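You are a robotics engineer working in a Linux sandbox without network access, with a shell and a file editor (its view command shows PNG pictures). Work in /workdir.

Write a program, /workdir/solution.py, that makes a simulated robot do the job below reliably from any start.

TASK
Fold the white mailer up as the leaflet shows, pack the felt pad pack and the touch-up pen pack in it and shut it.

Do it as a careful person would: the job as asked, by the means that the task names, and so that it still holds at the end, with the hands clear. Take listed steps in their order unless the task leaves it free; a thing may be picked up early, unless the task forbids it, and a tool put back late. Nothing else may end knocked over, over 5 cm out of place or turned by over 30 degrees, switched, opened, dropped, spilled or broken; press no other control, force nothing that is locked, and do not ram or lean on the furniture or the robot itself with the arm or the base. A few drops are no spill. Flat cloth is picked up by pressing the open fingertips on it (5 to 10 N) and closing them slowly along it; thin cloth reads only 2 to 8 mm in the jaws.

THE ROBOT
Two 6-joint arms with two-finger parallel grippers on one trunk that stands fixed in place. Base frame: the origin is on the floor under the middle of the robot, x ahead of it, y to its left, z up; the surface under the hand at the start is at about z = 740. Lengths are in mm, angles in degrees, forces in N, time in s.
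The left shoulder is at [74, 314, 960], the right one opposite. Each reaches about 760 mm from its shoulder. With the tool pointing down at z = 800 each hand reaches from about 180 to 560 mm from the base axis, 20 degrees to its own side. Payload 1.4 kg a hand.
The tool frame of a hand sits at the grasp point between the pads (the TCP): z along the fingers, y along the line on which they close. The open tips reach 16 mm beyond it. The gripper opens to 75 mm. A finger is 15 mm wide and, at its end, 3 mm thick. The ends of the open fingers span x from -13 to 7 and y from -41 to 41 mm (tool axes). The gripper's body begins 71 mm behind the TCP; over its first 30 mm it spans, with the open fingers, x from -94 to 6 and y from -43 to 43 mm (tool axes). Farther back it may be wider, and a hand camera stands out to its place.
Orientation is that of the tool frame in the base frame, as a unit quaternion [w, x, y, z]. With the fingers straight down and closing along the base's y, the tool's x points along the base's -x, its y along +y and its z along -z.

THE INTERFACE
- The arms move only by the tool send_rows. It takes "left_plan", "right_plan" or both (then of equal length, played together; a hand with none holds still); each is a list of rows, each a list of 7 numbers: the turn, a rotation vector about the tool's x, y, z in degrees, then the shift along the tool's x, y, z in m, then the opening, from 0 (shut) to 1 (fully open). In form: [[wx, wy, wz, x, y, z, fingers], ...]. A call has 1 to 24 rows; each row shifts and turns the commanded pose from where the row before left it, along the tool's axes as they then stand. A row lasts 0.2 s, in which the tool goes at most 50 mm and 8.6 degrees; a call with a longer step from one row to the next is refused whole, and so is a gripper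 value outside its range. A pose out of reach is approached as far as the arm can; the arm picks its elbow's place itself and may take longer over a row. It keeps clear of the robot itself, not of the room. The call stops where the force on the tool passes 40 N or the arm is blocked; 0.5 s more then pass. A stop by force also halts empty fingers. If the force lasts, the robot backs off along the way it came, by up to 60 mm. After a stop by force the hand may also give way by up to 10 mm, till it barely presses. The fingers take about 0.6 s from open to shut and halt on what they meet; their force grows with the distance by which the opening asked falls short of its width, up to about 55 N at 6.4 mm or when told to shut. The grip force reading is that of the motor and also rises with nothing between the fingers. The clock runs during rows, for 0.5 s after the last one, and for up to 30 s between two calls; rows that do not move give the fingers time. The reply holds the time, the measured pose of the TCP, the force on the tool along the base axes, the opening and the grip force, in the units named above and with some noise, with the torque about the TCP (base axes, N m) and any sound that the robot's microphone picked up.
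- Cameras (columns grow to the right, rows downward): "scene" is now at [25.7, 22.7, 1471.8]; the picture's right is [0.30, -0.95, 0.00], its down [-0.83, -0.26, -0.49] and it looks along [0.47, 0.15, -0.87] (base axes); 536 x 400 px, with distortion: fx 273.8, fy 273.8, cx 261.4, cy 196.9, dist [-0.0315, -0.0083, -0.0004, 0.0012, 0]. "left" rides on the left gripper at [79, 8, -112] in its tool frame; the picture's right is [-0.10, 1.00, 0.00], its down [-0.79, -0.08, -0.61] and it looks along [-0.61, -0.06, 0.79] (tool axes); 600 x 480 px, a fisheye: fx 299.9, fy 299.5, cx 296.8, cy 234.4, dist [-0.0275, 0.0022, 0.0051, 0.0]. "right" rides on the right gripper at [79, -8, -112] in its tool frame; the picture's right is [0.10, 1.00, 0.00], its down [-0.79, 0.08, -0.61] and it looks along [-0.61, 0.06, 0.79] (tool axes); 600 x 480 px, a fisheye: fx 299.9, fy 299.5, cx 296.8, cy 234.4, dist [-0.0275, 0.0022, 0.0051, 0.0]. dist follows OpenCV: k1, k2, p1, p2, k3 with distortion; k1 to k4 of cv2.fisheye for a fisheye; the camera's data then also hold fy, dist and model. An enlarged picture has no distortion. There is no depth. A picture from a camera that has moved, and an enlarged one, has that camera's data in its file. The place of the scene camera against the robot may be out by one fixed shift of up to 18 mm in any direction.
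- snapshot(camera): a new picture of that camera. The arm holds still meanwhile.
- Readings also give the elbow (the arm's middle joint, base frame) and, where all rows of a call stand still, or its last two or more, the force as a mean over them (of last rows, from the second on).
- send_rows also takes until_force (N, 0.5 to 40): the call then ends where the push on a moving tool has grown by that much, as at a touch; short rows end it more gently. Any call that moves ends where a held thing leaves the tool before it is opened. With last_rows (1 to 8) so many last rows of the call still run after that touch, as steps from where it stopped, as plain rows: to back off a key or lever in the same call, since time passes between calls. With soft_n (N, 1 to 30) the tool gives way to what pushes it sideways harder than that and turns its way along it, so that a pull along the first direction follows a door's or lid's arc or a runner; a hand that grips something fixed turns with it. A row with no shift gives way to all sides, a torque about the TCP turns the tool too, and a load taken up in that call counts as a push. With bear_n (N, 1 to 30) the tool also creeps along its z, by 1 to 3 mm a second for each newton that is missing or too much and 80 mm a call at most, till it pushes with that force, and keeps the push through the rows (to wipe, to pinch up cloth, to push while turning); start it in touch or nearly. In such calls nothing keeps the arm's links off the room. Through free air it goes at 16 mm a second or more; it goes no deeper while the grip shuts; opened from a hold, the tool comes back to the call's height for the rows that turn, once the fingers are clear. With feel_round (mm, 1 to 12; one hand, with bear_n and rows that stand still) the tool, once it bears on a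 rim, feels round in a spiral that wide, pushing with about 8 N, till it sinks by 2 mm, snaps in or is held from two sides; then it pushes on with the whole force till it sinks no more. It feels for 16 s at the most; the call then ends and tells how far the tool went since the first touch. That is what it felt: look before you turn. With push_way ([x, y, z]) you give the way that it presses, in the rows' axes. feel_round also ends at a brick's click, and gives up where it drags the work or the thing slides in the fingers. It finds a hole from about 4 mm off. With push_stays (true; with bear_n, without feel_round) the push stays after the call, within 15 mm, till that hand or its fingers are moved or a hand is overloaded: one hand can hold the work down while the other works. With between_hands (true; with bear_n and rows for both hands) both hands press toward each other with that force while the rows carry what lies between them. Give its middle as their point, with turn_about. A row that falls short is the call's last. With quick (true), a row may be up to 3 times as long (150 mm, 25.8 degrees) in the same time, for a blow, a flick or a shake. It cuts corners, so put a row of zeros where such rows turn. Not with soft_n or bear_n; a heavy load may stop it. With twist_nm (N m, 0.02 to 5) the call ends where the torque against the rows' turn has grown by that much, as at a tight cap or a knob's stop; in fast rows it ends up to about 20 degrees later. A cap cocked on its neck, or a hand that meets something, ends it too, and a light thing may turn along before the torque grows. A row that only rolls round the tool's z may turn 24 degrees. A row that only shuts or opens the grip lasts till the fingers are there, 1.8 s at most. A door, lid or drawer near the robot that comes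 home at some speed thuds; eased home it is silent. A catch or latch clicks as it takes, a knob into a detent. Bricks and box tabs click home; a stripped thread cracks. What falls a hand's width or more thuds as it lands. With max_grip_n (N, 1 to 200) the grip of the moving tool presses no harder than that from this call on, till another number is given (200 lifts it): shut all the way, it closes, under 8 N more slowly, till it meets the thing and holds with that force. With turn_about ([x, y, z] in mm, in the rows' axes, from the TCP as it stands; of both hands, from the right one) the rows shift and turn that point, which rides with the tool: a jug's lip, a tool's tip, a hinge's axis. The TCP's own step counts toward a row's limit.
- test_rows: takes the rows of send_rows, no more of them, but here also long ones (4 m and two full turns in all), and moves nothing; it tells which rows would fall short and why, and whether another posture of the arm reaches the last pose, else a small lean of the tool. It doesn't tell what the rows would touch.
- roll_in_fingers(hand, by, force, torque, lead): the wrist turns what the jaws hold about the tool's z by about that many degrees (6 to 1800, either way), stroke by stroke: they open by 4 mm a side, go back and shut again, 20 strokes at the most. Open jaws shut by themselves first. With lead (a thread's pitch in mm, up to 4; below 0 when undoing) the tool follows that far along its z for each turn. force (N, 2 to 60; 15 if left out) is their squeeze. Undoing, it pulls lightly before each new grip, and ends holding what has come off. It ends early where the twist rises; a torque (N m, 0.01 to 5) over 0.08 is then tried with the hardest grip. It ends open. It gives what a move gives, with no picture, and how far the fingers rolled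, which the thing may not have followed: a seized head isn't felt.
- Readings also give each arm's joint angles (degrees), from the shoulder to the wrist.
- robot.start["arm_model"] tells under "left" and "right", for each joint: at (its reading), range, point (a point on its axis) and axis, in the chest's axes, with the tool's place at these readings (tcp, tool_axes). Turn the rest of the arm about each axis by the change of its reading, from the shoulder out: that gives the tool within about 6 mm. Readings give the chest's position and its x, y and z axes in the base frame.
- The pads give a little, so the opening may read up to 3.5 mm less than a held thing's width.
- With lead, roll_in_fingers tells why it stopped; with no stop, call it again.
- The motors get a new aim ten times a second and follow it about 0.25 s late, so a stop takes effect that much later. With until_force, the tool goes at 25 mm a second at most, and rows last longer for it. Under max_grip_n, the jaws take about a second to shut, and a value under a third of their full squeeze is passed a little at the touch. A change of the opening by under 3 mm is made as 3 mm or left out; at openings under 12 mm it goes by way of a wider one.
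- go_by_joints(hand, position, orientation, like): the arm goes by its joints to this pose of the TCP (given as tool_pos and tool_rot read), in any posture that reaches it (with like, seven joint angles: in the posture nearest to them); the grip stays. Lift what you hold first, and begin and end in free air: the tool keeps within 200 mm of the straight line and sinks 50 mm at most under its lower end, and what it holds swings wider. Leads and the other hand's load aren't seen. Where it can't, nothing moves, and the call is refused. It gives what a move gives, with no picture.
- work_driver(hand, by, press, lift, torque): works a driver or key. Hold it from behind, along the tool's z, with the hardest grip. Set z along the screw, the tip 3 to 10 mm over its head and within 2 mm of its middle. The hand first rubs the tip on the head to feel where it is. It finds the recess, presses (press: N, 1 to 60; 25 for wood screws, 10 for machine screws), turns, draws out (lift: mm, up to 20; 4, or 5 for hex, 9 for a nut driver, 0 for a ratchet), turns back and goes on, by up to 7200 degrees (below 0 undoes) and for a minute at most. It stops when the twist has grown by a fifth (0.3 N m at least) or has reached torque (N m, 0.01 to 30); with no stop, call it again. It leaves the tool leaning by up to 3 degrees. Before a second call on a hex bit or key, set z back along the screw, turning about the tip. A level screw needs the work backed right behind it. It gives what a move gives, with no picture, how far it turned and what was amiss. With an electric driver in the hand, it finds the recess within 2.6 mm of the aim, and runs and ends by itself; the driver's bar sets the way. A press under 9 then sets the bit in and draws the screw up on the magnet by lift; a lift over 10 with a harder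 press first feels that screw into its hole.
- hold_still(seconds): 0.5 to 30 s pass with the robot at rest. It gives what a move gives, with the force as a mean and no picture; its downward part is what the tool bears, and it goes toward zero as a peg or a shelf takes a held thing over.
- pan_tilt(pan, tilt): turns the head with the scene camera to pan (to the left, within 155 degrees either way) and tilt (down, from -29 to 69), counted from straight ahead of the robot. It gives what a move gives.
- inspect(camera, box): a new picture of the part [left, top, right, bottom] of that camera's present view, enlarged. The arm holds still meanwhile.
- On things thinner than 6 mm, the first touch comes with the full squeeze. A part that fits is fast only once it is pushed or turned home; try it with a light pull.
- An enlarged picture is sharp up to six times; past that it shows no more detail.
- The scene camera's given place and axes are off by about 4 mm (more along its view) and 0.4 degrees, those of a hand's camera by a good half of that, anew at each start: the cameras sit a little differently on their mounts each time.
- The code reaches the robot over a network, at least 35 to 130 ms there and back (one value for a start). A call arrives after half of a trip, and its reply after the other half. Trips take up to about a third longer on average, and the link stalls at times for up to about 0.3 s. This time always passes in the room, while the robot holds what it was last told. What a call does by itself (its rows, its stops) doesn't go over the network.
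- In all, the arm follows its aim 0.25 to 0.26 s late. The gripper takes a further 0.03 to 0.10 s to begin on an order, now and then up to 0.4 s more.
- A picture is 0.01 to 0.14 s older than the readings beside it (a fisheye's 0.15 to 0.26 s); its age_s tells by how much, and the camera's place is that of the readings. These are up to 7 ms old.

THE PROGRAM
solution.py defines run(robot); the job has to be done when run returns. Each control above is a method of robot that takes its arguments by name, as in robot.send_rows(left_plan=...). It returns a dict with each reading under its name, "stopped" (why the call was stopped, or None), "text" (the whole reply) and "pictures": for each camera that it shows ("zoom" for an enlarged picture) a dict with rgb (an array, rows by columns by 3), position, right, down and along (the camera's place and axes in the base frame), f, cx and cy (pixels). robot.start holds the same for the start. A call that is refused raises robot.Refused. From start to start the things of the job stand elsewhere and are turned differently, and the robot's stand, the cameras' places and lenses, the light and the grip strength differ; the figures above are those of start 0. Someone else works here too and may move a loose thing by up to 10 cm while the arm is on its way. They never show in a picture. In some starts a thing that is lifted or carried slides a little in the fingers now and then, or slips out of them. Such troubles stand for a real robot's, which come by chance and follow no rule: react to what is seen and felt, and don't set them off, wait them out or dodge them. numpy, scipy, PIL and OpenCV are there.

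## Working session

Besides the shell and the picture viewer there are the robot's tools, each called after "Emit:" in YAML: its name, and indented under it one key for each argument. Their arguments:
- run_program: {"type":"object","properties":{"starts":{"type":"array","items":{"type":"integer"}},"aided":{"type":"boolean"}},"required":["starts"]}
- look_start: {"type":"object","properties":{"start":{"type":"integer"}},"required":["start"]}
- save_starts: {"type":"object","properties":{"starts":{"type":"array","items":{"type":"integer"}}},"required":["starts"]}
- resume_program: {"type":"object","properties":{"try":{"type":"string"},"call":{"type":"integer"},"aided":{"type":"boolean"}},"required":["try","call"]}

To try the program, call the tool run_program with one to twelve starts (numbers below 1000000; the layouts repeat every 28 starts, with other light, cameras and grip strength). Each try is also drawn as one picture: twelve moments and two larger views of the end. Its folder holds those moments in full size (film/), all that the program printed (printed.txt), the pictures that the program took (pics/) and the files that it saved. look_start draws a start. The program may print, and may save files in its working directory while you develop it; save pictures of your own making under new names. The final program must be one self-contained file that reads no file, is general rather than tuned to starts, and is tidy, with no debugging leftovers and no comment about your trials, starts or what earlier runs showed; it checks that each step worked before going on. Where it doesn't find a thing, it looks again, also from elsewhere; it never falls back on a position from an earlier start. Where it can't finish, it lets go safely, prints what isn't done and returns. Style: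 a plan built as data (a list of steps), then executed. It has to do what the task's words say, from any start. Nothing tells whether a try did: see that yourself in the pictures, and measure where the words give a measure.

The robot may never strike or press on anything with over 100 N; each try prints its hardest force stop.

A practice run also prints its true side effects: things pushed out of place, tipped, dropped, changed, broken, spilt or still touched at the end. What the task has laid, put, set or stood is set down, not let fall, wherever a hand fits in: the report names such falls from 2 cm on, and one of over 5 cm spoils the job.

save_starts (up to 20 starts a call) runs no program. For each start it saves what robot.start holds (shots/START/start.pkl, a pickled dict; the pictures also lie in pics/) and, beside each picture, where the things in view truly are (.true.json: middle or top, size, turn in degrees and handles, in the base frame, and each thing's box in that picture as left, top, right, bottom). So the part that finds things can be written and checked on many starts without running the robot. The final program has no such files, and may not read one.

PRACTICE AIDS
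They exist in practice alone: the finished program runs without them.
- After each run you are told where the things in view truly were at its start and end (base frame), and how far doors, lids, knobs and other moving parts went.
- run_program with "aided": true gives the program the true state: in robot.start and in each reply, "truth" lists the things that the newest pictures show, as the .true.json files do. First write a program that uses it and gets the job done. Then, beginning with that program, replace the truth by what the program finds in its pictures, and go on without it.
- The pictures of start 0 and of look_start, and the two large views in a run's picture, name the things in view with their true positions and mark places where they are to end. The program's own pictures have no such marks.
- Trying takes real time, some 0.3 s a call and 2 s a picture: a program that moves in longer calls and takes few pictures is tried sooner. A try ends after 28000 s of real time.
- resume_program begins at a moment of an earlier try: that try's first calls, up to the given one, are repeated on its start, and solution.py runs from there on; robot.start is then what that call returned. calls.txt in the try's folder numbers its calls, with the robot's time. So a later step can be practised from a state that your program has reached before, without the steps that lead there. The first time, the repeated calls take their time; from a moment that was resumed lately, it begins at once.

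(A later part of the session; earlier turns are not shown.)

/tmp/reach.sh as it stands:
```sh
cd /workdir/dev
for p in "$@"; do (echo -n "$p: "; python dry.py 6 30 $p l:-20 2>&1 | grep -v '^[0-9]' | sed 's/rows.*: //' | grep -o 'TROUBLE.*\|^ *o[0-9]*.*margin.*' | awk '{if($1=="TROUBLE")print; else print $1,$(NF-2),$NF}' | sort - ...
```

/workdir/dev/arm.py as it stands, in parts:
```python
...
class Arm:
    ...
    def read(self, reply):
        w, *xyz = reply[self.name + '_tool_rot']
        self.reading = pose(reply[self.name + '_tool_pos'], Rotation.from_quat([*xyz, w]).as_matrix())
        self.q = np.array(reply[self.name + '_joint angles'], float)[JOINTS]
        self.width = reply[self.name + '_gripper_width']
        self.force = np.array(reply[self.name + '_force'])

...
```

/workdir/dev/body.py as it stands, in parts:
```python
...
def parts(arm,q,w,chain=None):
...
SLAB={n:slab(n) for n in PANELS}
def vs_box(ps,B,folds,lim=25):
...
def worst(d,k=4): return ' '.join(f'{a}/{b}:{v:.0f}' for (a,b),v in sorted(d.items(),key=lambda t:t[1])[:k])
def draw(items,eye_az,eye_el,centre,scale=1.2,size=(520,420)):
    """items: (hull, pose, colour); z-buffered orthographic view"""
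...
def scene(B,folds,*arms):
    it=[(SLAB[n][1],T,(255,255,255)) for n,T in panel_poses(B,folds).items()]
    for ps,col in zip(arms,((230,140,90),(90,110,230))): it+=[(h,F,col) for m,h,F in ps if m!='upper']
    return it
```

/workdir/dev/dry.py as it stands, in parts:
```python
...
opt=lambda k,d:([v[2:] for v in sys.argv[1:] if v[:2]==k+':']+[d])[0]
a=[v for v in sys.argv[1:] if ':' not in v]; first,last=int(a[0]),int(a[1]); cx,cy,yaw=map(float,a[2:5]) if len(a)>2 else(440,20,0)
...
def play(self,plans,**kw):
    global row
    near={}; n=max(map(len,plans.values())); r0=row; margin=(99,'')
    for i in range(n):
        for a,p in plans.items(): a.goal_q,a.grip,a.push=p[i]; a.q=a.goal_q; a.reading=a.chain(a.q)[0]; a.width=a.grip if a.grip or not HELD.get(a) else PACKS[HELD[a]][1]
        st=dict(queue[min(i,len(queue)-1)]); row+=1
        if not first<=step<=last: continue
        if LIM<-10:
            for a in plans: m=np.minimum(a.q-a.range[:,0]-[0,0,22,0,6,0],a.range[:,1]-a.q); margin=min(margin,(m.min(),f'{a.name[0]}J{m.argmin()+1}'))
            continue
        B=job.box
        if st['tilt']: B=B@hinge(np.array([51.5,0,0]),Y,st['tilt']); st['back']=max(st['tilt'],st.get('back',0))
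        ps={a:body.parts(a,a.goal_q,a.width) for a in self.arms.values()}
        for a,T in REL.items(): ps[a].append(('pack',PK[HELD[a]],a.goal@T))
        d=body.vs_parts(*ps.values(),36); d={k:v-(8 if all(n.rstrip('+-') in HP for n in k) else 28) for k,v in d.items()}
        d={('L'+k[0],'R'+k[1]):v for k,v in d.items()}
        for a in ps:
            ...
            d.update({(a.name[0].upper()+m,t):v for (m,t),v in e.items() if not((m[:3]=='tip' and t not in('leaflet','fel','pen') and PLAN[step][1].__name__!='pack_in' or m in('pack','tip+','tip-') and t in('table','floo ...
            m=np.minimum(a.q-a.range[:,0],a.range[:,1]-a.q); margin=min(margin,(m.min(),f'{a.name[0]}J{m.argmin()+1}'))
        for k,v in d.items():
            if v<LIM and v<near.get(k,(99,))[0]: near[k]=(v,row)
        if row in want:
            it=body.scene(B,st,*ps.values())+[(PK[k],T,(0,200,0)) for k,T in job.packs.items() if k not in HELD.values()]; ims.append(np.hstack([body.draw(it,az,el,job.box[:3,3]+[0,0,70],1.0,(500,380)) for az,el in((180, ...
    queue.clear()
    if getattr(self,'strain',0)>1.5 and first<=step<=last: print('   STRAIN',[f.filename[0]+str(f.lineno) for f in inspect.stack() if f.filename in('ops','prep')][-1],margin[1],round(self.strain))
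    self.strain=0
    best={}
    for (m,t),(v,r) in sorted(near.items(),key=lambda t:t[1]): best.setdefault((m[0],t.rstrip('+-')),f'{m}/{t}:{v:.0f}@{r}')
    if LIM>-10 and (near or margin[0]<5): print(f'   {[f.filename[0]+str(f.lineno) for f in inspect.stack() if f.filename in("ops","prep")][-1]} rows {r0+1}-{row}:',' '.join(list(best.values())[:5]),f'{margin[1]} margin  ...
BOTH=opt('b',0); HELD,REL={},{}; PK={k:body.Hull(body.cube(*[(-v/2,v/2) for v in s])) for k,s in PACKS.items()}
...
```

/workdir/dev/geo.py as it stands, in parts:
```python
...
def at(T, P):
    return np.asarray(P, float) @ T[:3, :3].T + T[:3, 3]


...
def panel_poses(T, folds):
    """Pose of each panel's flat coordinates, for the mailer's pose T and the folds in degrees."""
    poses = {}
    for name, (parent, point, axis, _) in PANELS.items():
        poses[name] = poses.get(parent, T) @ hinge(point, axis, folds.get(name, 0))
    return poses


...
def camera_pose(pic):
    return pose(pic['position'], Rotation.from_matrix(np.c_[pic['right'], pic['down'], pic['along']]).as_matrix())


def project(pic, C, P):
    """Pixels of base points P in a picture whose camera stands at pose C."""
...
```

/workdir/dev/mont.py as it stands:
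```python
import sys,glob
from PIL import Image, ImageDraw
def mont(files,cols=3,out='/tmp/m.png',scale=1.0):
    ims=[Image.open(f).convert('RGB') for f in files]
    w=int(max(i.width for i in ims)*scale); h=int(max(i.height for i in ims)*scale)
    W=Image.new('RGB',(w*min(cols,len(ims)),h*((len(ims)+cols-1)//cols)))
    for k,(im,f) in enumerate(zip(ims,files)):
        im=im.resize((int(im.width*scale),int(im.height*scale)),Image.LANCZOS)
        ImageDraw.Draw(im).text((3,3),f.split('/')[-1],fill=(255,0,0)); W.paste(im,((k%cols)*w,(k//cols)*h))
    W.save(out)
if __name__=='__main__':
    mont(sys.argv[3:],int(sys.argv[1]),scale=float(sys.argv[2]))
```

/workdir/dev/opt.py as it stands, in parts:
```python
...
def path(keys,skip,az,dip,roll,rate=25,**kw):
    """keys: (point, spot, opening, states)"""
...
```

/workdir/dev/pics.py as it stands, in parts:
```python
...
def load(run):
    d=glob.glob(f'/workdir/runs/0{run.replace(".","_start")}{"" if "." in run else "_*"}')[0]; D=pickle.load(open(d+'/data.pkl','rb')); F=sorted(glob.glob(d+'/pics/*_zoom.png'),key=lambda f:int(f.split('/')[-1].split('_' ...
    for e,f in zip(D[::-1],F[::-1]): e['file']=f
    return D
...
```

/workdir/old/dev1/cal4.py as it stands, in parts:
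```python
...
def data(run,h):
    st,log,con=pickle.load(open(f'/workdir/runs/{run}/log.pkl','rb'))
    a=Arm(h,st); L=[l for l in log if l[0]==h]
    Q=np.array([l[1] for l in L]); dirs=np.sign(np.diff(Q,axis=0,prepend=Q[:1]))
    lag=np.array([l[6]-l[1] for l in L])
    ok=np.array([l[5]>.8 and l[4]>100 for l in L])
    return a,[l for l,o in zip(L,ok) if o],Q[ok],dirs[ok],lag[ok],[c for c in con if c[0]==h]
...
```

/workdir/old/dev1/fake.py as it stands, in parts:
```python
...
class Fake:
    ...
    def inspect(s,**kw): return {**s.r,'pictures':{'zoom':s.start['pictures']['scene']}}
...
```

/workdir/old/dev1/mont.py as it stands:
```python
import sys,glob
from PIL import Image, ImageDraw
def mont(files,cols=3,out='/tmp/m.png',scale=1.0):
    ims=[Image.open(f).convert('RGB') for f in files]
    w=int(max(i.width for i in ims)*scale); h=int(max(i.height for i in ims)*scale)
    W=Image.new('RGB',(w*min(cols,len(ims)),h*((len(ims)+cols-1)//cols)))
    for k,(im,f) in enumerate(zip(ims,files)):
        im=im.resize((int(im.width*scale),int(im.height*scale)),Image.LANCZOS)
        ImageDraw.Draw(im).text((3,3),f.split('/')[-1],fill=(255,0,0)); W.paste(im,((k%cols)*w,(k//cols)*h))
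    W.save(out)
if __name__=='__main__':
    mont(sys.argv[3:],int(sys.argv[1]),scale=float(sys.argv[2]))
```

```bash
cd /workdir; sed -n 75,277p dev/prep.py
```

```text
    def travel(self, goals, **options):
        stopped = self.rig.travel({arm: self.free_route(arm, T) for arm, T in goals.items()}, **options)
        if stopped:
            raise Trouble(stopped)

    def clear_view(self, *arms, aside=420):
        self.travel({arm: pose([250, arm.side * aside, 950], DOWN) for arm in arms or (self.left, self.right)})

    def find_blank(self, level=False):
        for aside in (None, 420, 520):
            if aside:
                self.clear_view(aside=aside)
            self.box = self.eyes.blank(level)
            if self.box is not None:
                return
        raise Trouble('the flat mailer is not to be seen')

    def survey(self):
        self.clear_view()
        self.eyes = Eyes(self.rig)
        self.find_blank(level=True)
        view = self.eyes.wide()
        self.edge = spot_table_edge(view)
        self.leaflet = spot_leaflet(view, self.box, self.edge)
        if self.leaflet is None:
            self.leaflet = np.array([2000., -2000])
        self.place = on_table(np.median([self.edge + 128, 434, self.leaflet[0] - 100]), max(20, self.leaflet[1] + 195))

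    def sight(self, arm, wide=False):
        """Learn from the flat blank in the hand's camera where the hand truly is."""
        pic = self.rig.snapshot(arm)
        if not arm.sightings:
            arm.mount = fit_mount([pic], arm.mount)
        for tilt in [(0, 0, 0), *np.r_[np.eye(3), -np.eye(3)] * 5][:7 if wide else 1]:
            guess = nudge(arm.now, [0, 0, 0, *tilt])
            camera, _, count, share = fit_flat(pic, lambda x: (nudge(guess, x) @ arm.mount, self.box),
                                               np.array([8, 8, 8, 4, 4, 4.]), (40, 25, 14, 8, 4, 3, 3)[0 if wide else 3:])
            if share > .75 and count > 60:
                arm.learn(camera)
                return True
        return False

    def calibrate(self):
        """Show each hand's camera the blank from five postures."""
        kept = {arm: (list(arm.sightings), arm.errors) for arm in (self.left, self.right)}
        blank = self.box
        middle = np.clip(blank[:3, 3], [390, -40, 0], [450, 90, FLOOR])
        self.move({arm: [OPENING] for arm in kept})
        for x, y, z, azimuth, dip, roll in SIGHTS:
            self.travel({arm: pose(middle + [x, arm.side * y, z], tool(-arm.side * azimuth, dip, -arm.side * roll))
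                         for arm in kept})
            self.move({arm: [None] for arm in kept}, rest=1)
            for arm in kept:
                self.sight(arm, wide=len(arm.sightings) < 4)
        self.clear_view()
        self.find_blank()
        shift = np.abs(at(self.box, EDGE_POINT) - at(blank, EDGE_POINT)).max()
        if shift > 2 or any(len(arm.sightings) < len(old) + 4 for arm, (old, _) in kept.items()):
            for arm in kept:
                (arm.sightings, arm.errors), arm.local = kept[arm], np.zeros(6)
            raise Trouble('the hand cameras did not see the mailer lying still')
        self.calibrations += 1

    def find_pack(self, name, arm):
        pack = spot_pack(self.eyes.wide(), name)
        for aside in (420, 520, 320):
            if pack is None:
                self.clear_view(aside=aside)
                pack = spot_pack(self.eyes.wide(), name)
            for each in (arm, self.other(arm)):
                if pack is None:
                    pack = self.pack_in_hand_view(each, name)
        if pack is None:
            raise Trouble(f'the {name} is not to be seen')
        self.packs[name] = pack
        return pack

    def pack_in_hand_view(self, arm, name):
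        pic = self.rig.snapshot(arm)
        return spot_pack(View(pic, arm.now @ arm.mount), name)

    def best_way(self, arm, ways):
        """Of these lists of poses, the first that stays well off the joints' stops and the leaflet, or the best."""
        best = (3, None)
        for way in ways:
            ease = self.ease(arm, [raised(way[0], 70), *way, raised(way[-1], 70)])
            best = max(best, (ease, way), key=lambda option: option[0])
            if ease > 18:
                break
        return best[1]

    def pull_in(self, arm, pack):
        """Draw a pack that lies too far off toward the shoulder, with the fingertips on its top."""
        away = unit((pack[:3, 3] - arm.points[0]) * [1, 1, 0])
        R = tool(np.degrees(np.arctan2(away[1], away[0])), 46)
        T = tips_at([*pack[:2, 3], TABLE + 17], R, lowest(R, 0))
        self.travel({arm: nudge(T, [*away[:2] * -40, 70, 0, 0, 0])})
        self.go(arm, (raised(T, 25), 16))
        near = pose(-away * 90) @ T
        self.go(arm, T, [0, 0, -5], (near, list(-2 * away - 5 * Z)), [0, 0, 0], raised(near, 70), speed=8)

    def take(self, arm, name, ways):
        """Grip a pack. ways(pack) lists ways to carry it, each beginning with a grasp; the one chosen is returned."""
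        pack, width = self.find_pack(name, arm), PACKS[name][1]
        for _ in range(6):
            way = self.best_way(arm, ways(pack))
            if way is None:
                self.pull_in(arm, pack)
                seen = None
            else:
                self.travel({arm: raised(way[0], 70)})
                self.go(arm, OPENING, rest=1)
                seen = self.pack_in_hand_view(arm, name)
            if seen is None:
                self.clear_view(arm)
                pack = self.find_pack(name, arm)
                continue
            swing = wrap(2 * (heading(seen) - heading(pack))) / 2
            if np.linalg.norm(gap(pack, seen)[0]) < 15 and abs(swing) < 8:
                break
            pack = seen
        else:
            raise Trouble(f'the {name} cannot be reached')
        self.log('seen %s' % np.r_[gap(pack, seen)[0][:2], swing])
        grasp = slid(pack, [*gap(pack, seen)[0][:2], swing]) @ inv(pack) @ way[0]
        self.go(arm, (raised(grasp, 30), min(OPENING, width + 26)), grasp, speed=8, rest=1)
        self.go(arm, 0, rest=5, max_grip_n=10)
        self.log('gripped')
        if abs(arm.width - width) > 6:
            self.release(arm, OPENING)
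            raise Trouble(f'the fingers missed the {name}')
        return [grasp, *way[1:]]

    def carry(self, arm, name, *poses, speed=14):
        self.go(arm, *poses, speed=speed, spin=5, rest=1, carrying=True)
        if arm.width < PACKS[name][1] - 6:
            raise Trouble(f'the {name} slipped out of the fingers')

    def release(self, arm, opening, height=70):
        self.go(arm, [0, 0, 0], opening, rest=3)
        self.go(arm, raised(arm.goal, height), speed=10, max_grip_n=200)

    def parked(self, name):
        """Whether a pack lies clear of the room that the hands and the mailer need, and within easy reach."""
        if name not in self.packs:
            return False
        x, y, _ = at(self.packs[name], CUBE * PACKS[name]).T
        return np.abs(y - self.place[1, 3]).min() > 335 and x.mean() < 500

    def park(self, name, arm):
        """Set a pack aside, carrying it just over the table."""
        self.find_pack(name, arm)
        if self.parked(name):
            return
        beyond = max(arm.side * self.place[1, 3] + 405, (at(self.box, EDGE_POINT)[:, 1] * arm.side).max() + 65)
        spot = np.array([self.place[0, 3] - 20, arm.side * min(beyond, 485), 0])

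        def ways(pack):
            for spin, dip in itertools.product((0, 35, -35, 70, -70), (90, 75, 60)):
                for grasp in grasps(pack, dip):
                    yield carried(grasp, spot + grasp[:3, 3] * Z + rot(Z, spin) @ gap(pack, grasp)[0] * (X + Y), spin)
        way = self.take(arm, name, ways)
        self.carry(arm, name, *[raised(T, 14) for T in way])
        self.carry(arm, name, (way[-1], [0, 0, -2]), speed=4)
        self.log('down')
        self.release(arm, min(OPENING, PACKS[name][1] + 20))
        self.clear_view(arm)
        self.find_pack(name, arm)

    def shove(self, paths):
        """Skim the fingertips over the table, a step at a time, and lift them as soon as one of them sticks."""
        stopped = self.rig.move({arm: [raised(path[0], 8), (path[0], [0, 0, -1.5])] for arm, path in paths.items()}, speed=8)
        for k in range(1, len(paths[self.left])):
            if stopped or any(np.linalg.norm(at(arm.goal, END) - at(arm.now, END)) > 9 for arm in paths):
                break
            ways = {arm: unit(gap(*path[k - 1:k + 1])[0]) for arm, path in paths.items()}
            stopped = self.rig.move({arm: [(paths[arm][k], list(.8 * ways[arm] - 1.5 * Z))] for arm in paths}, speed=7)
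        self.log('stroke %d of %d' % (k, len(paths[self.left]) - 1))
        back = {arm: pose(at(arm.now, END) - at(arm.goal, END) - 3 * unit(gap(*path[k - 1:k + 1])[0])) @ arm.goal for arm, path in paths.items()}
        self.rig.move({arm: [([0, 0, 0], raised(T, 4)), raised(T, 60)] for arm, T in back.items()}, speed=14)

    def in_place(self):
        d, w = gap(self.box, self.place)
        return np.linalg.norm(d) < 9 and abs(w[2]) < 2.5

    def slide_blank(self):
        """Slide and turn the flat blank to its place between a fingertip of each hand, stroke by stroke."""
        pusher = Pusher((self.left, self.right), self.edge, self.leaflet, self.packs)
        for _ in range(24):
            self.find_blank()
            if self.in_place():
                return
            paths, blank = pusher.plan(self.box, self.place), self.box
            self.travel({arm: raised(path[0], 50) for arm, path in paths.items()})
            self.move({arm: [0] for arm in paths})
            if not any([self.sight(arm) for arm in paths]):
                self.find_blank()
                if np.abs(at(self.box, EDGE_POINT) - at(blank, EDGE_POINT)).max() > 8:
                    continue
                self.travel({arm: raised(path[0], 50) for arm, path in paths.items()})
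            self.shove(paths)
        raise Trouble('the mailer does not follow the fingers')
```

```bash
cd /workdir; ls runs | tail -8; grep -n -A22 'fold the back wall up try 0' runs/088_start4/log.txt | cut -c1-200 | head -40; echo; grep -v 'forearm' runs/090_*/log.txt | cut -c1-200 | head -30
```

```text
086_start3
087_start3
088_start4
088_start5
088_start6
088_start7
089_start4
090_start7
118:== fold the back wall up try 0 (8) call 425
119-  427 held: front=86 lfe=-8 rfe=-8 | r[  -3 -166   -1]w70
120-  431 look [435.7  22.6] 2.2 q0.97 front=86 back=39 lfe=-7 lbe=-3 rfe=-7 rbe=4
121-  433 under: @447,34,742 | l[160  99  24]w0
122-  436 back: front=85 | l[ 5 69 20]w0
123-  438 back:  | l[-1 73 11]w0
124-  443 look [436.   22.8] 2.2 q0.97 front=85 back=40 lfe=-7 lbe=-2 rfe=-7 rbe=5
125-== fold the back wall up try 1 (8) call 443
126-  445 under:  | l[159  99  26]w0
127-  448 back: @447,35,742 | l[ 7 70 20]w0
128-  450 back:  | l[-1 74 11]w0
129-  455 look [436.4  23.4] 2.1 q0.96 front=85 back=39 lfe=-8 rfe=-7 rbe=3
130-== fold the back wall up try 2 (8) call 455
131-  457 under:  | l[160  99  23]w0
132-  460 back:  | l[ 6 70 19]w0
133-  462 back:  | l[-1 73 11]w0
134-  467 look [436.3  23.5] 2.1 q0.97 front=85 back=40 lfe=-8 rfe=-7
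135-== fold the back wall up try 3 (8) call 467
136-  469 under:  | l[159  99  25]w0
137-  472 back:  | l[ 5 72 21]w0
138-  474 back:  | l[ 0 75 12]w0
139-  479 look [436.4  23.7] 2.1 q0.97 front=85 back=39 lfe=-8 rfe=-7
140-== fold the back wall up try 4 (8) call 479

== square the back wall try 0 (16) call 366
  368 held: back=73 front=87 lbe=95 lfe=96 lid=7 rbe=96 rfe=97 @441,85,741 y-1 t0 | r[  -8 -164   -2]w70
  372 look [443.7  81.6] -0.9 q0.92 front=87 back=78 lw=-5 rw=-5 OFF [-0.2  0.1  0.2] back=73 back=73
  374 under: @441,85,742 | l[111  93  89]w0
  376 q[-5. 84. 22. 79. 23. -1.] g[-0. -3.  4. -4.  0. -0.]:  | l[105  90  91]w0
  378 q[-4. 83. 23. 81. 23. -5.] g[-0. -2.  3. -2.  0. -0.]: back=76 | l[96 84 98]w0
  380 q[-4. 80. 28. 82. 23. -8.] g[-0.  1. -2.  1.  0. -1.]: back=83 | l[ 86  79 104]w0
  382 q[ -3.  81.  25.  88.  23. -12.] g[-0. -2.  2. -2.  0. -0.]: back=88 | l[ 73  73 104]w0
  384 q[ -2.  76.  33.  85.  24. -15.] g[ 0.  0.  0.  1.  0. -0.]: back=93 lid=14 | l[ 66  69 108]w0
  386 q[ -2.  71.  45.  78.  23. -14.] g[ 0. -0.  0.  1.  2. -0.]: lid=21 @439,85,742 y0 | l[ 56  66 111]w0
  388 q[ -2.  64.  58.  69.  24. -10.] g[-0. -0. -0.  2.  1. -1.]: lid=18 @438,85,742 | l[ 44  66 105]w0
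```

```bash
cd /workdir/dev; cat pics.py; cat > /tmp/b.py <<'E'
import sys,pickle,numpy as np,cv2
sys.path.insert(0,'/workdir/dev')
import body
from geo import *
D=pickle.load(open('/workdir/runs/090_start7/data.pkl','rb'))
class A: side=1
ims=[]
for d in D:
    ch,w=d['arms']['left']
    ps=body.parts(A,None,w,chain=lambda q:ch)
    print(d['call'],{k:round(v) for k,v in d['folds'].items() if k in('back','lid','left wing','right wing','tuck')},body.worst(body.vs_box(ps,d['box'],d['folds'],40),6))
    if d['call'] in(385,):
        it=body.scene(d['box'],d['folds'],ps)
        ims.append(np.hstack([body.draw(it,az,el,d['box'][:3,3]+[30,60,100],1.0,(500,420)) for az,el in((180,12),(180,90),(90,5))]))
cv2.imwrite('/tmp/b.png',np.vstack(ims))
E
python /tmp/b.py; python pics.py 90 383 385 387 s:0.8
```

```text
"""pics.py run call [call..] [s:scale]: montage of recorded zooms"""
import sys,glob,pickle
from mont import mont
def load(run):
    d=glob.glob(f'/workdir/runs/0{run.replace(".","_start")}{"" if "." in run else "_*"}')[0]; D=pickle.load(open(d+'/data.pkl','rb')); F=sorted(glob.glob(d+'/pics/*_zoom.png'),key=lambda f:int(f.split('/')[-1].split('_')[0]))
    for e,f in zip(D[::-1],F[::-1]): e['file']=f
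    return D
if __name__=='__main__':
    D=load(sys.argv[1]); a=[v for v in sys.argv[2:] if ':' not in v]; s=float(([v[2:] for v in sys.argv if v[:2]=='s:']+[.7])[0])
    if not a: print([(e['call'],e['tag'][:6]) for e in D])
    else: mont([min(D,key=lambda e:abs(e['call']-int(c)))['file'] for c in a],3,scale=s)
372 {'back': 73, 'lid': 7, 'right wing': 0, 'left wing': 0, 'tuck': 0} 
376 {'back': 73, 'lid': 7, 'right wing': 0, 'left wing': 0, 'tuck': 0} finger-/left wing:9 finger+/left wing:12 tip-/left wing:12 tip+/left wing:12 carriage-/left wing:15 carriage+/left wing:15
378 {'back': 76, 'lid': 7, 'right wing': 0, 'left wing': 0, 'tuck': 0} finger-/left wing:10 finger+/left wing:11 tip-/left wing:11 tip+/left wing:12 carriage+/left wing:12 carriage-/left wing:12
380 {'back': 83, 'lid': 7, 'right wing': 0, 'left wing': 1, 'tuck': 0} finger+/left wing:18 carriage+/left wing:18 carriage-/left wing:18 finger-/left wing:18 tip+/left wing:19 tip-/left wing:19
382 {'back': 88, 'lid': 7, 'right wing': 0, 'left wing': 1, 'tuck': 0} tip+/lid:14 tip-/lid:14 tip+/left wing:14 tip-/left wing:14 finger+/left wing:15 finger-/left wing:16
384 {'back': 93, 'lid': 14, 'right wing': 0, 'left wing': 1, 'tuck': 0} tip+/lid:19 tip-/lid:19 tip-/left wing:20 tip+/left wing:20 finger+/left wing:22 finger-/left wing:22
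386 {'back': 93, 'lid': 21, 'right wing': 0, 'left wing': 1, 'tuck': 0} tip-/lid:17 tip+/lid:17 tip+/left wing:19 tip-/left wing:19 finger+/left wing:21 finger-/left wing:21
388 {'back': 93, 'lid': 18, 'right wing': 0, 'left wing': 1, 'tuck': 0} tip+/lid:6 tip-/lid:6 tip+/left wing:7 tip-/left wing:8 finger+/left wing:9 finger-/left wing:10Traceback (most recent call last):
  File "/tmp/b.py", line 15, in <module>
    cv2.imwrite('/tmp/b.png',np.vstack(ims))
                             ~~~~~~~~~^^^^^
    return _nx.concatenate(arrs, 0, dtype=dtype, casting=casting)
           ~~~~~~~~~~~~~~~^^^^^^^^^^^^^^^^^^^^^^^^^^^^^^^^^^^^^^^
ValueError: need at least one array to concatenate
```

```bash
cd /workdir/dev; sed -i 's/in(385,)/in(384,)/' /tmp/b.py; python /tmp/b.py >/dev/null; python pics.py 90 380 384 386 s:0.9
```

```text
(no output)
```

View /tmp/b.png

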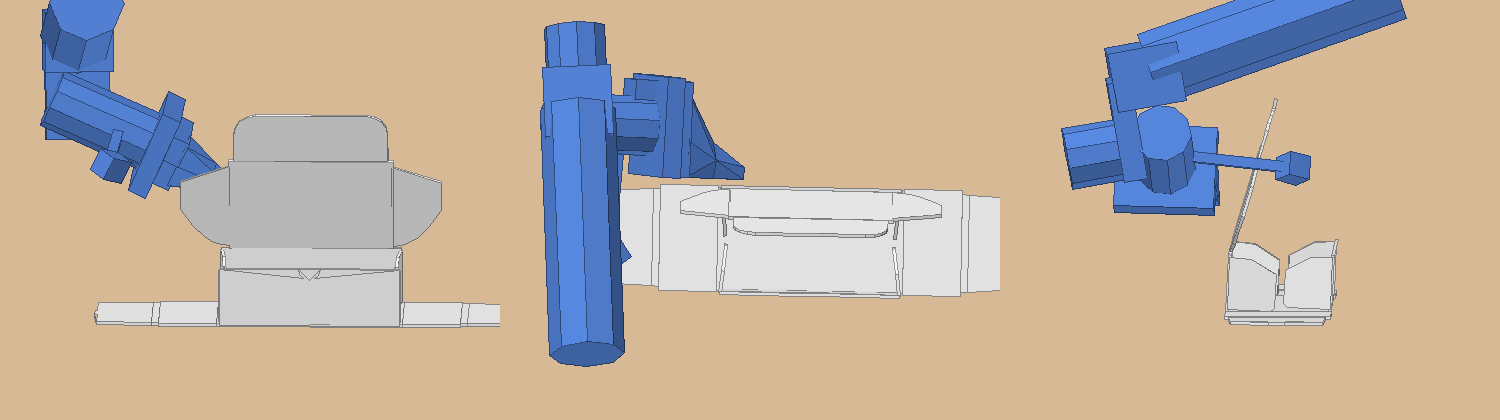

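View /tmp/m.png

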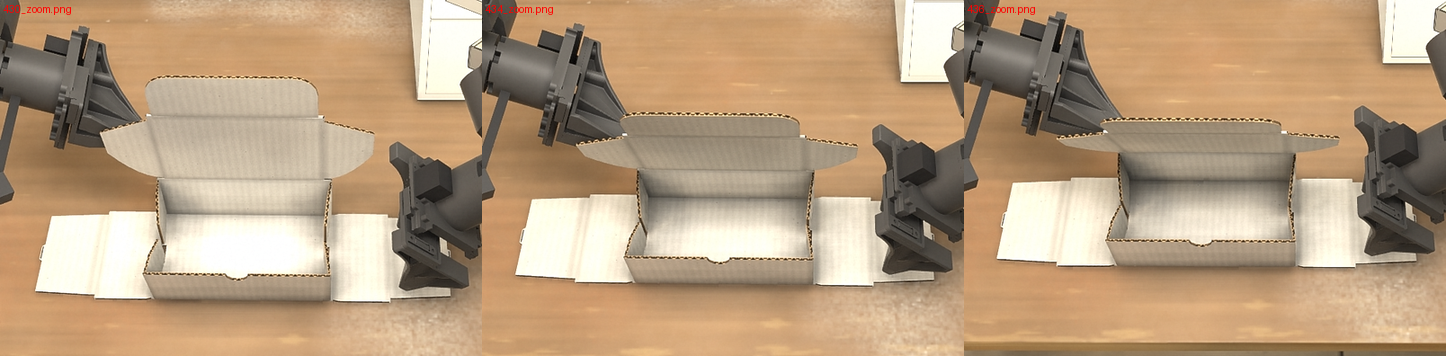

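```bash
cd /workdir/dev; sed -n '/^class Eyes/,$p' track.py; cat tt.py | head -12
```

```text
class Eyes:
    """The head camera, held still over the table."""

    def __init__(self, rig):
        self.rig, self.levelling = rig, np.eye(4)
        rig.call('pan_tilt', pan=0, tilt=60)
        self.whole, self.scenery = self.wide(), None

    def view(self, pic, wood=None):
        return View(pic, self.levelling @ camera_pose(pic), wood)

    def wide(self):
        return self.view(self.rig.call('snapshot', camera='scene')['pictures']['scene'])

    def zoom(self, points, margin=9):
        """An enlarged picture that holds these points."""
        uv, size = self.whole.pixels(points), np.array(self.whole.r.shape[::-1])
        half = size * max(1 / 12, *((np.ptp(uv, axis=0) / 2 + margin) / size))
        middle = np.clip((uv.min(0) + uv.max(0)) / 2, half, size - half)
        box = [int(v) for v in (*(middle - half), *(middle + half))]
        return self.view(self.rig.call('inspect', camera='scene', box=box)['pictures']['zoom'], self.whole.wood)

    def blank(self, level=False):
        """Pose of the flat blank, or None. It lies level, so it can also show how the camera is tilted."""
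        self.whole = self.wide()
        rough = spot_blank(self.whole)
        if rough is None:
            return None
        view = self.zoom(at(rough, EDGE_POINT))
        place = (lambda x: nudge(rough, x)) if level else (lambda x: slid(rough, x))
        _, T, count, share = fit_flat(view.pic, lambda x: (view.camera, place(x)),
                                      np.array([9, 9, 12, .5, .5, 3] if level else [9, 9, 3.]), (12, 8, 4, 3, 3))
        if count < 120 or share < .7:
            return None
        flat = on_table(*T[:2, 3], heading(T))
        self.levelling = flat @ inv(T) @ self.levelling
        covered = np.zeros(self.whole.r.shape, 'u1')
        for outline in FACES:
            cv2.fillPoly(covered, [self.whole.pixels(at(T, outline[1, :, :3])).round().astype('i4')], 1)
        self.scenery = self.whole.faces() * (1 - cv2.dilate(covered, np.ones((7, 7))))
        return flat

    def mailer(self, box, folds, slack, loose):
        """The pose and folds of the mailer, which were these. It is sought farther off if they fit badly."""
        states = [folds] + [{**folds, name: a} for name, span in loose.items() for a in np.linspace(span[0], span[-1], 4)]
        points = np.concatenate([at(T, outline[1, :, :3]) for state in states for T, outline in zip(panel_poses(box, state).values(), FACES)])
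        best = (-1, None)
        for reach in (1, 3):
            view = self.zoom(points, 13 * reach)
            ground = on_level(view.pic, view.camera, np.indices(view.r.shape)[::-1].reshape(2, -1).T, TABLE)
            behind = sample(self.scenery, self.whole.pixels(ground)).reshape(view.r.shape)
            known = uncovered(view, [arm.true_chain(arm.q) for arm in self.rig.arms.values()])
            likeness = Likeness(view, behind, known, lit='lid' in loose)
            found = likeness.fit(box, folds, slack, loose, reach)
            best = max(best, (likeness.agreement(*found), found), key=lambda option: option[0])
            self.agreement = best[0]
            if best[0] > .75:
                break
        if best[0] < .5:
            raise Trouble('the mailer is not to be seen')
        return best[1]
"""tt.py run.. [c:calls] [t:tolerance factor] [x:code]: chain the tracker over recorded looks"""
from ds import *
import time
opt=lambda k,d:([v[2:] for v in sys.argv[1:] if v[:2]==k+':']+[d])[0]
exec(opt('x','pass')); calls=[int(c) for c in opt('c','0').split(',')]; TOL=float(opt('t',1)); ims=[]
for run in [v for v in sys.argv[1:] if ':' not in v]:
    D=dataset(run); box,folds=D[0]['prior']; folds={'floor':0,**folds}; E=[]; Q=[]; shown=0; t=time.time()
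    for e in D:
        if not int(opt('a',0))<=e['step']<=int(opt('b',99)): box,folds=e['box'],{'floor':0,**e['folds']}; continue
        if calls[0]:
            if e['call'] not in calls: continue
            box,folds=e['prior']; folds={'floor':0,**folds}
```

```bash
cd /workdir/dev; cat > /tmp/b.py <<'E'
import sys,pickle,json,numpy as np,cv2
sys.path.insert(0,'/workdir/dev')
import body,pics
from geo import *
D=pics.load('90')
class A: side=1
ims=[]
for d in D:
    if d['call'] not in(377,381,385,376,380,384): continue
    pic=json.load(open(d['file'][:-4]+'.json')); im=cv2.imread(d['file']); C=d['levelling']@camera_pose(pic)
    im=cv2.resize(im,None,fx=1.5,fy=1.5)
    ch,w=d['arms']['left']
    ps=body.parts(A,None,w,chain=lambda q:ch)
    it=[(h,F,(0,255,0)) for m,h,F in ps if m[:3] in('tip','fin','bod','cam')]+[(body.SLAB[n][1],T,(0,0,255)) for n,T in panel_poses(d['box'],d['folds']).items() if n in('lid','left wing','tuck','back')]
    for h,F,c in it:
        for P,n in h.faces: cv2.polylines(im,[(project(pic,C,at(F,P))*1.5).astype('i4')],True,c,1)
    ims.append(im[:400,:500])
cv2.imwrite('/tmp/b.png',np.hstack(ims))
E
python /tmp/b.py
```

```text
(no output)
```

View /tmp/b.png

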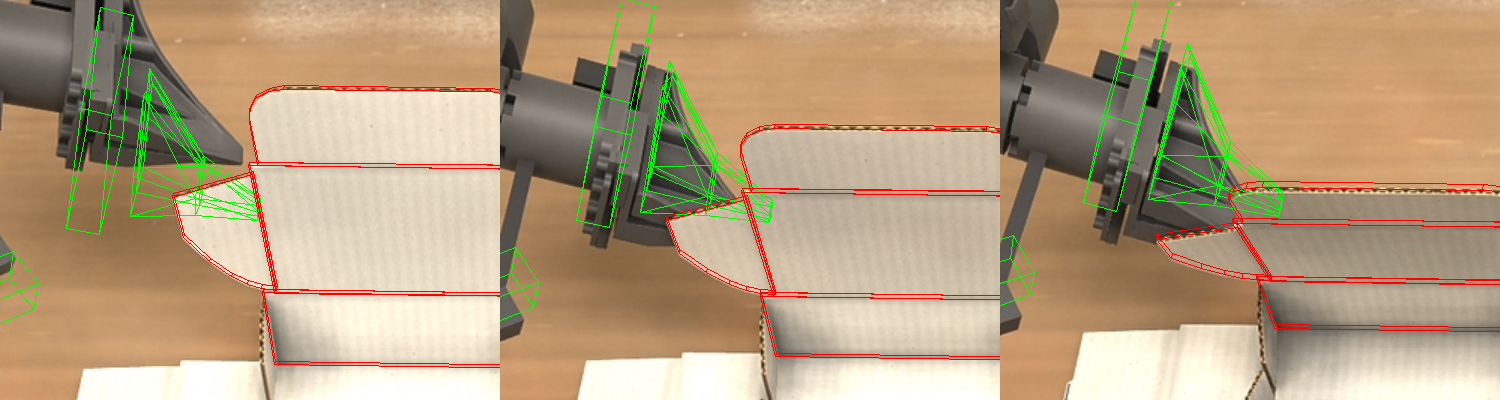

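```bash
cd /workdir; grep -A38 'shut the lid try 0' runs/088_start5/log.txt | grep -v forearm | cut -c1-170; echo; grep -A24 'shut the lid try 0' runs/088_start6/log.txt | grep -v forearm | cut -c1-170
```

```text
== shut the lid try 0 (26) call 576
  579 wedge: back=89 lid=4 tuck=116 | l[ 38  18 146]w42
  580 lid 19: back=90 lid=21 | l[  5  17 131]w39
  583 look [445.1  16.2] 0.6 q0.80 lid=21 tuck=95
  584 lid 41: lfe=90 lid=38 @454,3,741 | l[-11  16 112]w34
  585 look [448.7  14.6] 0.0 q0.88 lid=35 tuck=92
    586 {} stopped in row 3 (left hand): the held thing left the tool; the commanded pose is now the measured one
  587 lid 60: lid=59 tuck=109 @458,1,741 y0 | l[-25  16  90]w32
  588 look [453.1  13.1] 0.1 q0.93 lid=67 tuck=112 OFF [-0.4 -1.  -0. ] lid=59 lid=59
  589 open u=74: lid=64 tuck=82 @455,3,741 y1 | l[-44  18  81]w60
  590 look [449.5  14.5] 0.5 q0.92 lid=69 tuck=70
  592 down: front=91 lid=86 rfe=90 tuck=57 | l[-46  17  61]w60
  593 press: lid=87 tuck=41 | l[-50  23  51]w60
  594 ease: lid=79 tuck=64 | l[-45  16  71]w60
  601 look [442.1  19.9] 3.3 q0.80 lid=56 tuck=63
== shut the lid try 1 (26) call 601
  604 wedge: back=91 lbe=90 lid=62 tuck=86 @456,7,741 y2 | l[-28  19  93]w34
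  605 lid 73: lid=76 rw=99 tuck=81 @457,7,741 y1 | l[-31  19  72]w34
  606 look [451.6  18.7] 1.1 q0.88 lid=80 tuck=98
  607 open u=79: lid=81 tuck=76 @454,7,741 y2 | l[-55  19  64]w60
  608 look [449.   19.5] 1.5 q0.87 lid=85 tuck=67
  610 down: lid=86 tuck=55 @453,7,741 | l[-54  18  61]w60
  611 press: lid=87 tuck=36 | l[-59  26  50]w60
  612 ease: lid=80 tuck=61 @454,7,741 | l[-53  17  71]w60
  619 look [443.   23.4] 3.7 q0.81 lid=58 tuck=70
== shut the lid try 2 (26) call 619
  622 wedge: lid=64 tuck=80 @459,10,741 | l[-29  19  90]w34
  623 lid 73: lid=76 tuck=79 | l[-31  19  72]w34
  624 look [454.2  22.4] 1.4 q0.88 lid=70 tuck=94
  625 open u=79: lid=73 @457,11,741 | l[-56  19  76]w60
  626 look [452.3  23.2] 1.9 q0.87 lid=78 tuck=80
  628 down: lid=86 tuck=54 | l[-58  18  62]w60
  629 press: lid=87 tuck=30 | l[-63  26  49]w60
  630 ease: lid=80 tuck=57 @458,10,741 | l[-55  16  72]w60
  637 look [448.6  26.5] 3.3 q0.80 lid=58 tuck=55
== shut the lid try 3 (26) call 637
  640 wedge: lid=65 tuck=75 @467,13,741 y0 | l[-29  18  90]w33
  641 lid 73: lid=76 tuck=74 | l[-31  18  73]w33
  642 look [461.5  25. ] 0.1 q0.88 lid=64 tuck=92 OFF [-0.3 -1.5 -0.1] lid=76 lid=76

== shut the lid try 0 (26) call 412
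  415 wedge: tuck=113 | l[ 37  18 148]w42
  416 lid 19: back=91 lid=13 tuck=119 @436,50,742 | l[ 10  18 137]w39
  419 look [436.5  37.9] 0.3 q0.80 lid=15 tuck=122
  420 lid 41: lid=29 rfe=90 tuck=125 @435,49,741 | l[ -7  17 118]w34
  421 look [435.4  37.3] 0.7 q0.83 lid=31 tuck=120
    422 {} stopped in row 6 (left hand): the held thing left the tool; the commanded pose is now the measured one
  423 lid 56: lfe=90 lid=49 tuck=121 @436,49,741 | l[-19  16  98]w33
  424 look [435.8  35.7] 0.5 q0.89 lid=49 tuck=116
  425 lid 73: lid=72 tuck=107 @437,48,741 | l[-31  16  74]w34
  426 look [437.4  35.9] 1.1 q0.90 lid=81 tuck=116 OFF [-0.7 -0.8  0.2] lid=72 lid=72
  427 open u=69: lid=80 tuck=99 @434,48,741 | l[-46  16  63]w60
  428 look [434.6  36.1] 0.6 q0.85 lid=87 tuck=111
  430 down: front=89 lfe=89 lid=89 tuck=91 @433,48,741 | l[-44  17  59]w60
  431 press: lid=92 tuck=88 @432,50,741 | l[-48  22  52]w60
  432 ease: lid=91 | l[-48  17  70]w60
  439 look [432.4  38.4] 1.0 q0.79 lid=94 tuck=101
```

```bash
cd /workdir/dev; cat reach.sh; python - <<'E'
s=open('dry.py').read()
s=s.replace("near={}; n=max","near={}; low={}; n=max")
s=s.replace("""        if LIM<-10:
""","""        for a in plans: low[a.name[0]]=np.minimum(low.get(a.name[0],999),[a.q[2],a.q[4],88-abs(a.q[3])])
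        if LIM<-10:
""")
s=s.replace("""    self.strain=0
""","""    self.strain=0
    for k,v in low.items():
        if v[0]<float(opt('e',0)): print('   ELBOW',[f.filename[0]+str(f.lineno) for f in inspect.stack() if f.filename in('ops','prep')][-1],k,v)
""")
open('dry.py','w').write(s)
E
python dry.py 6 26 444 85 0 l:-20 e:42 | grep -B1 -E 'ELB|STR|TRO' | grep -v '^--' | head -60; grep -h 'place \[' ../runs/08[38]*/log.txt
```

```text
cd /workdir/dev
one(){ echo "$1: $(python dry.py ${A:-6} ${B:-40} $1 l:-20 2>&1 | grep -v '^[0-9]' | sed 's/ *STRAIN //' | tr '\n' ';')"; }
export -f one; printf '%s\n' "$@" | xargs -P2 -I{} bash -c 'one "{}"'
6 raise_front ('right',) row 20
   ELBOW o162 r [38. 68. 24.]
8 push_back ('flap', 158) row 372
   ELBOW o199 l [36. 24. 15.]
   ELBOW o205 l [36. 24. 16.]
   ELBOW o206 l [36. 24. 25.]
   ELBOW o206 l [26. 24. 11.]
   ELBOW o206 l [35. 27. 13.]
10 spread_wing ('right',) row 556
   ELBOW o215 r [29. 67.  6.]
   ELBOW o216 r [33. 68. 10.]
   STRAIN o217 rJ3 3
   ELBOW o217 r [26. 66.  9.]
   ELBOW o219 r [33. 67. 14.]
   ELBOW o220 r [39. 69. 18.]
16 push_back ('flap', 100) row 1110
   ELBOW o197 l [37. 24. 20.]
   ELBOW o199 l [37. 24. 15.]
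   ELBOW o205 l [36. 24. 15.]
   ELBOW o206 l [36. 24. 25.]
   ELBOW o206 l [26. 24. 11.]
   ELBOW o206 l [35. 27. 13.]
  edge 310.0 leaflet [ 643. -119.] place [438.  76.]
  edge 298.0 leaflet [ 628. -191.] place [434.  20.]
  edge 260.0 leaflet [ 547. -257.] place [434.  20.]
  edge 198.0 leaflet [ 532. -170.] place [432.  25.]
  edge 198.0 leaflet [ 532. -170.] place [432.  25.]
  edge 302.0 leaflet [ 586. -191.] place [434.  20.]
  edge 302.0 leaflet [ 640.  -148.4] place [434.   46.6]
  edge 310.0 leaflet [ 661. -113.] place [438.  82.]
```

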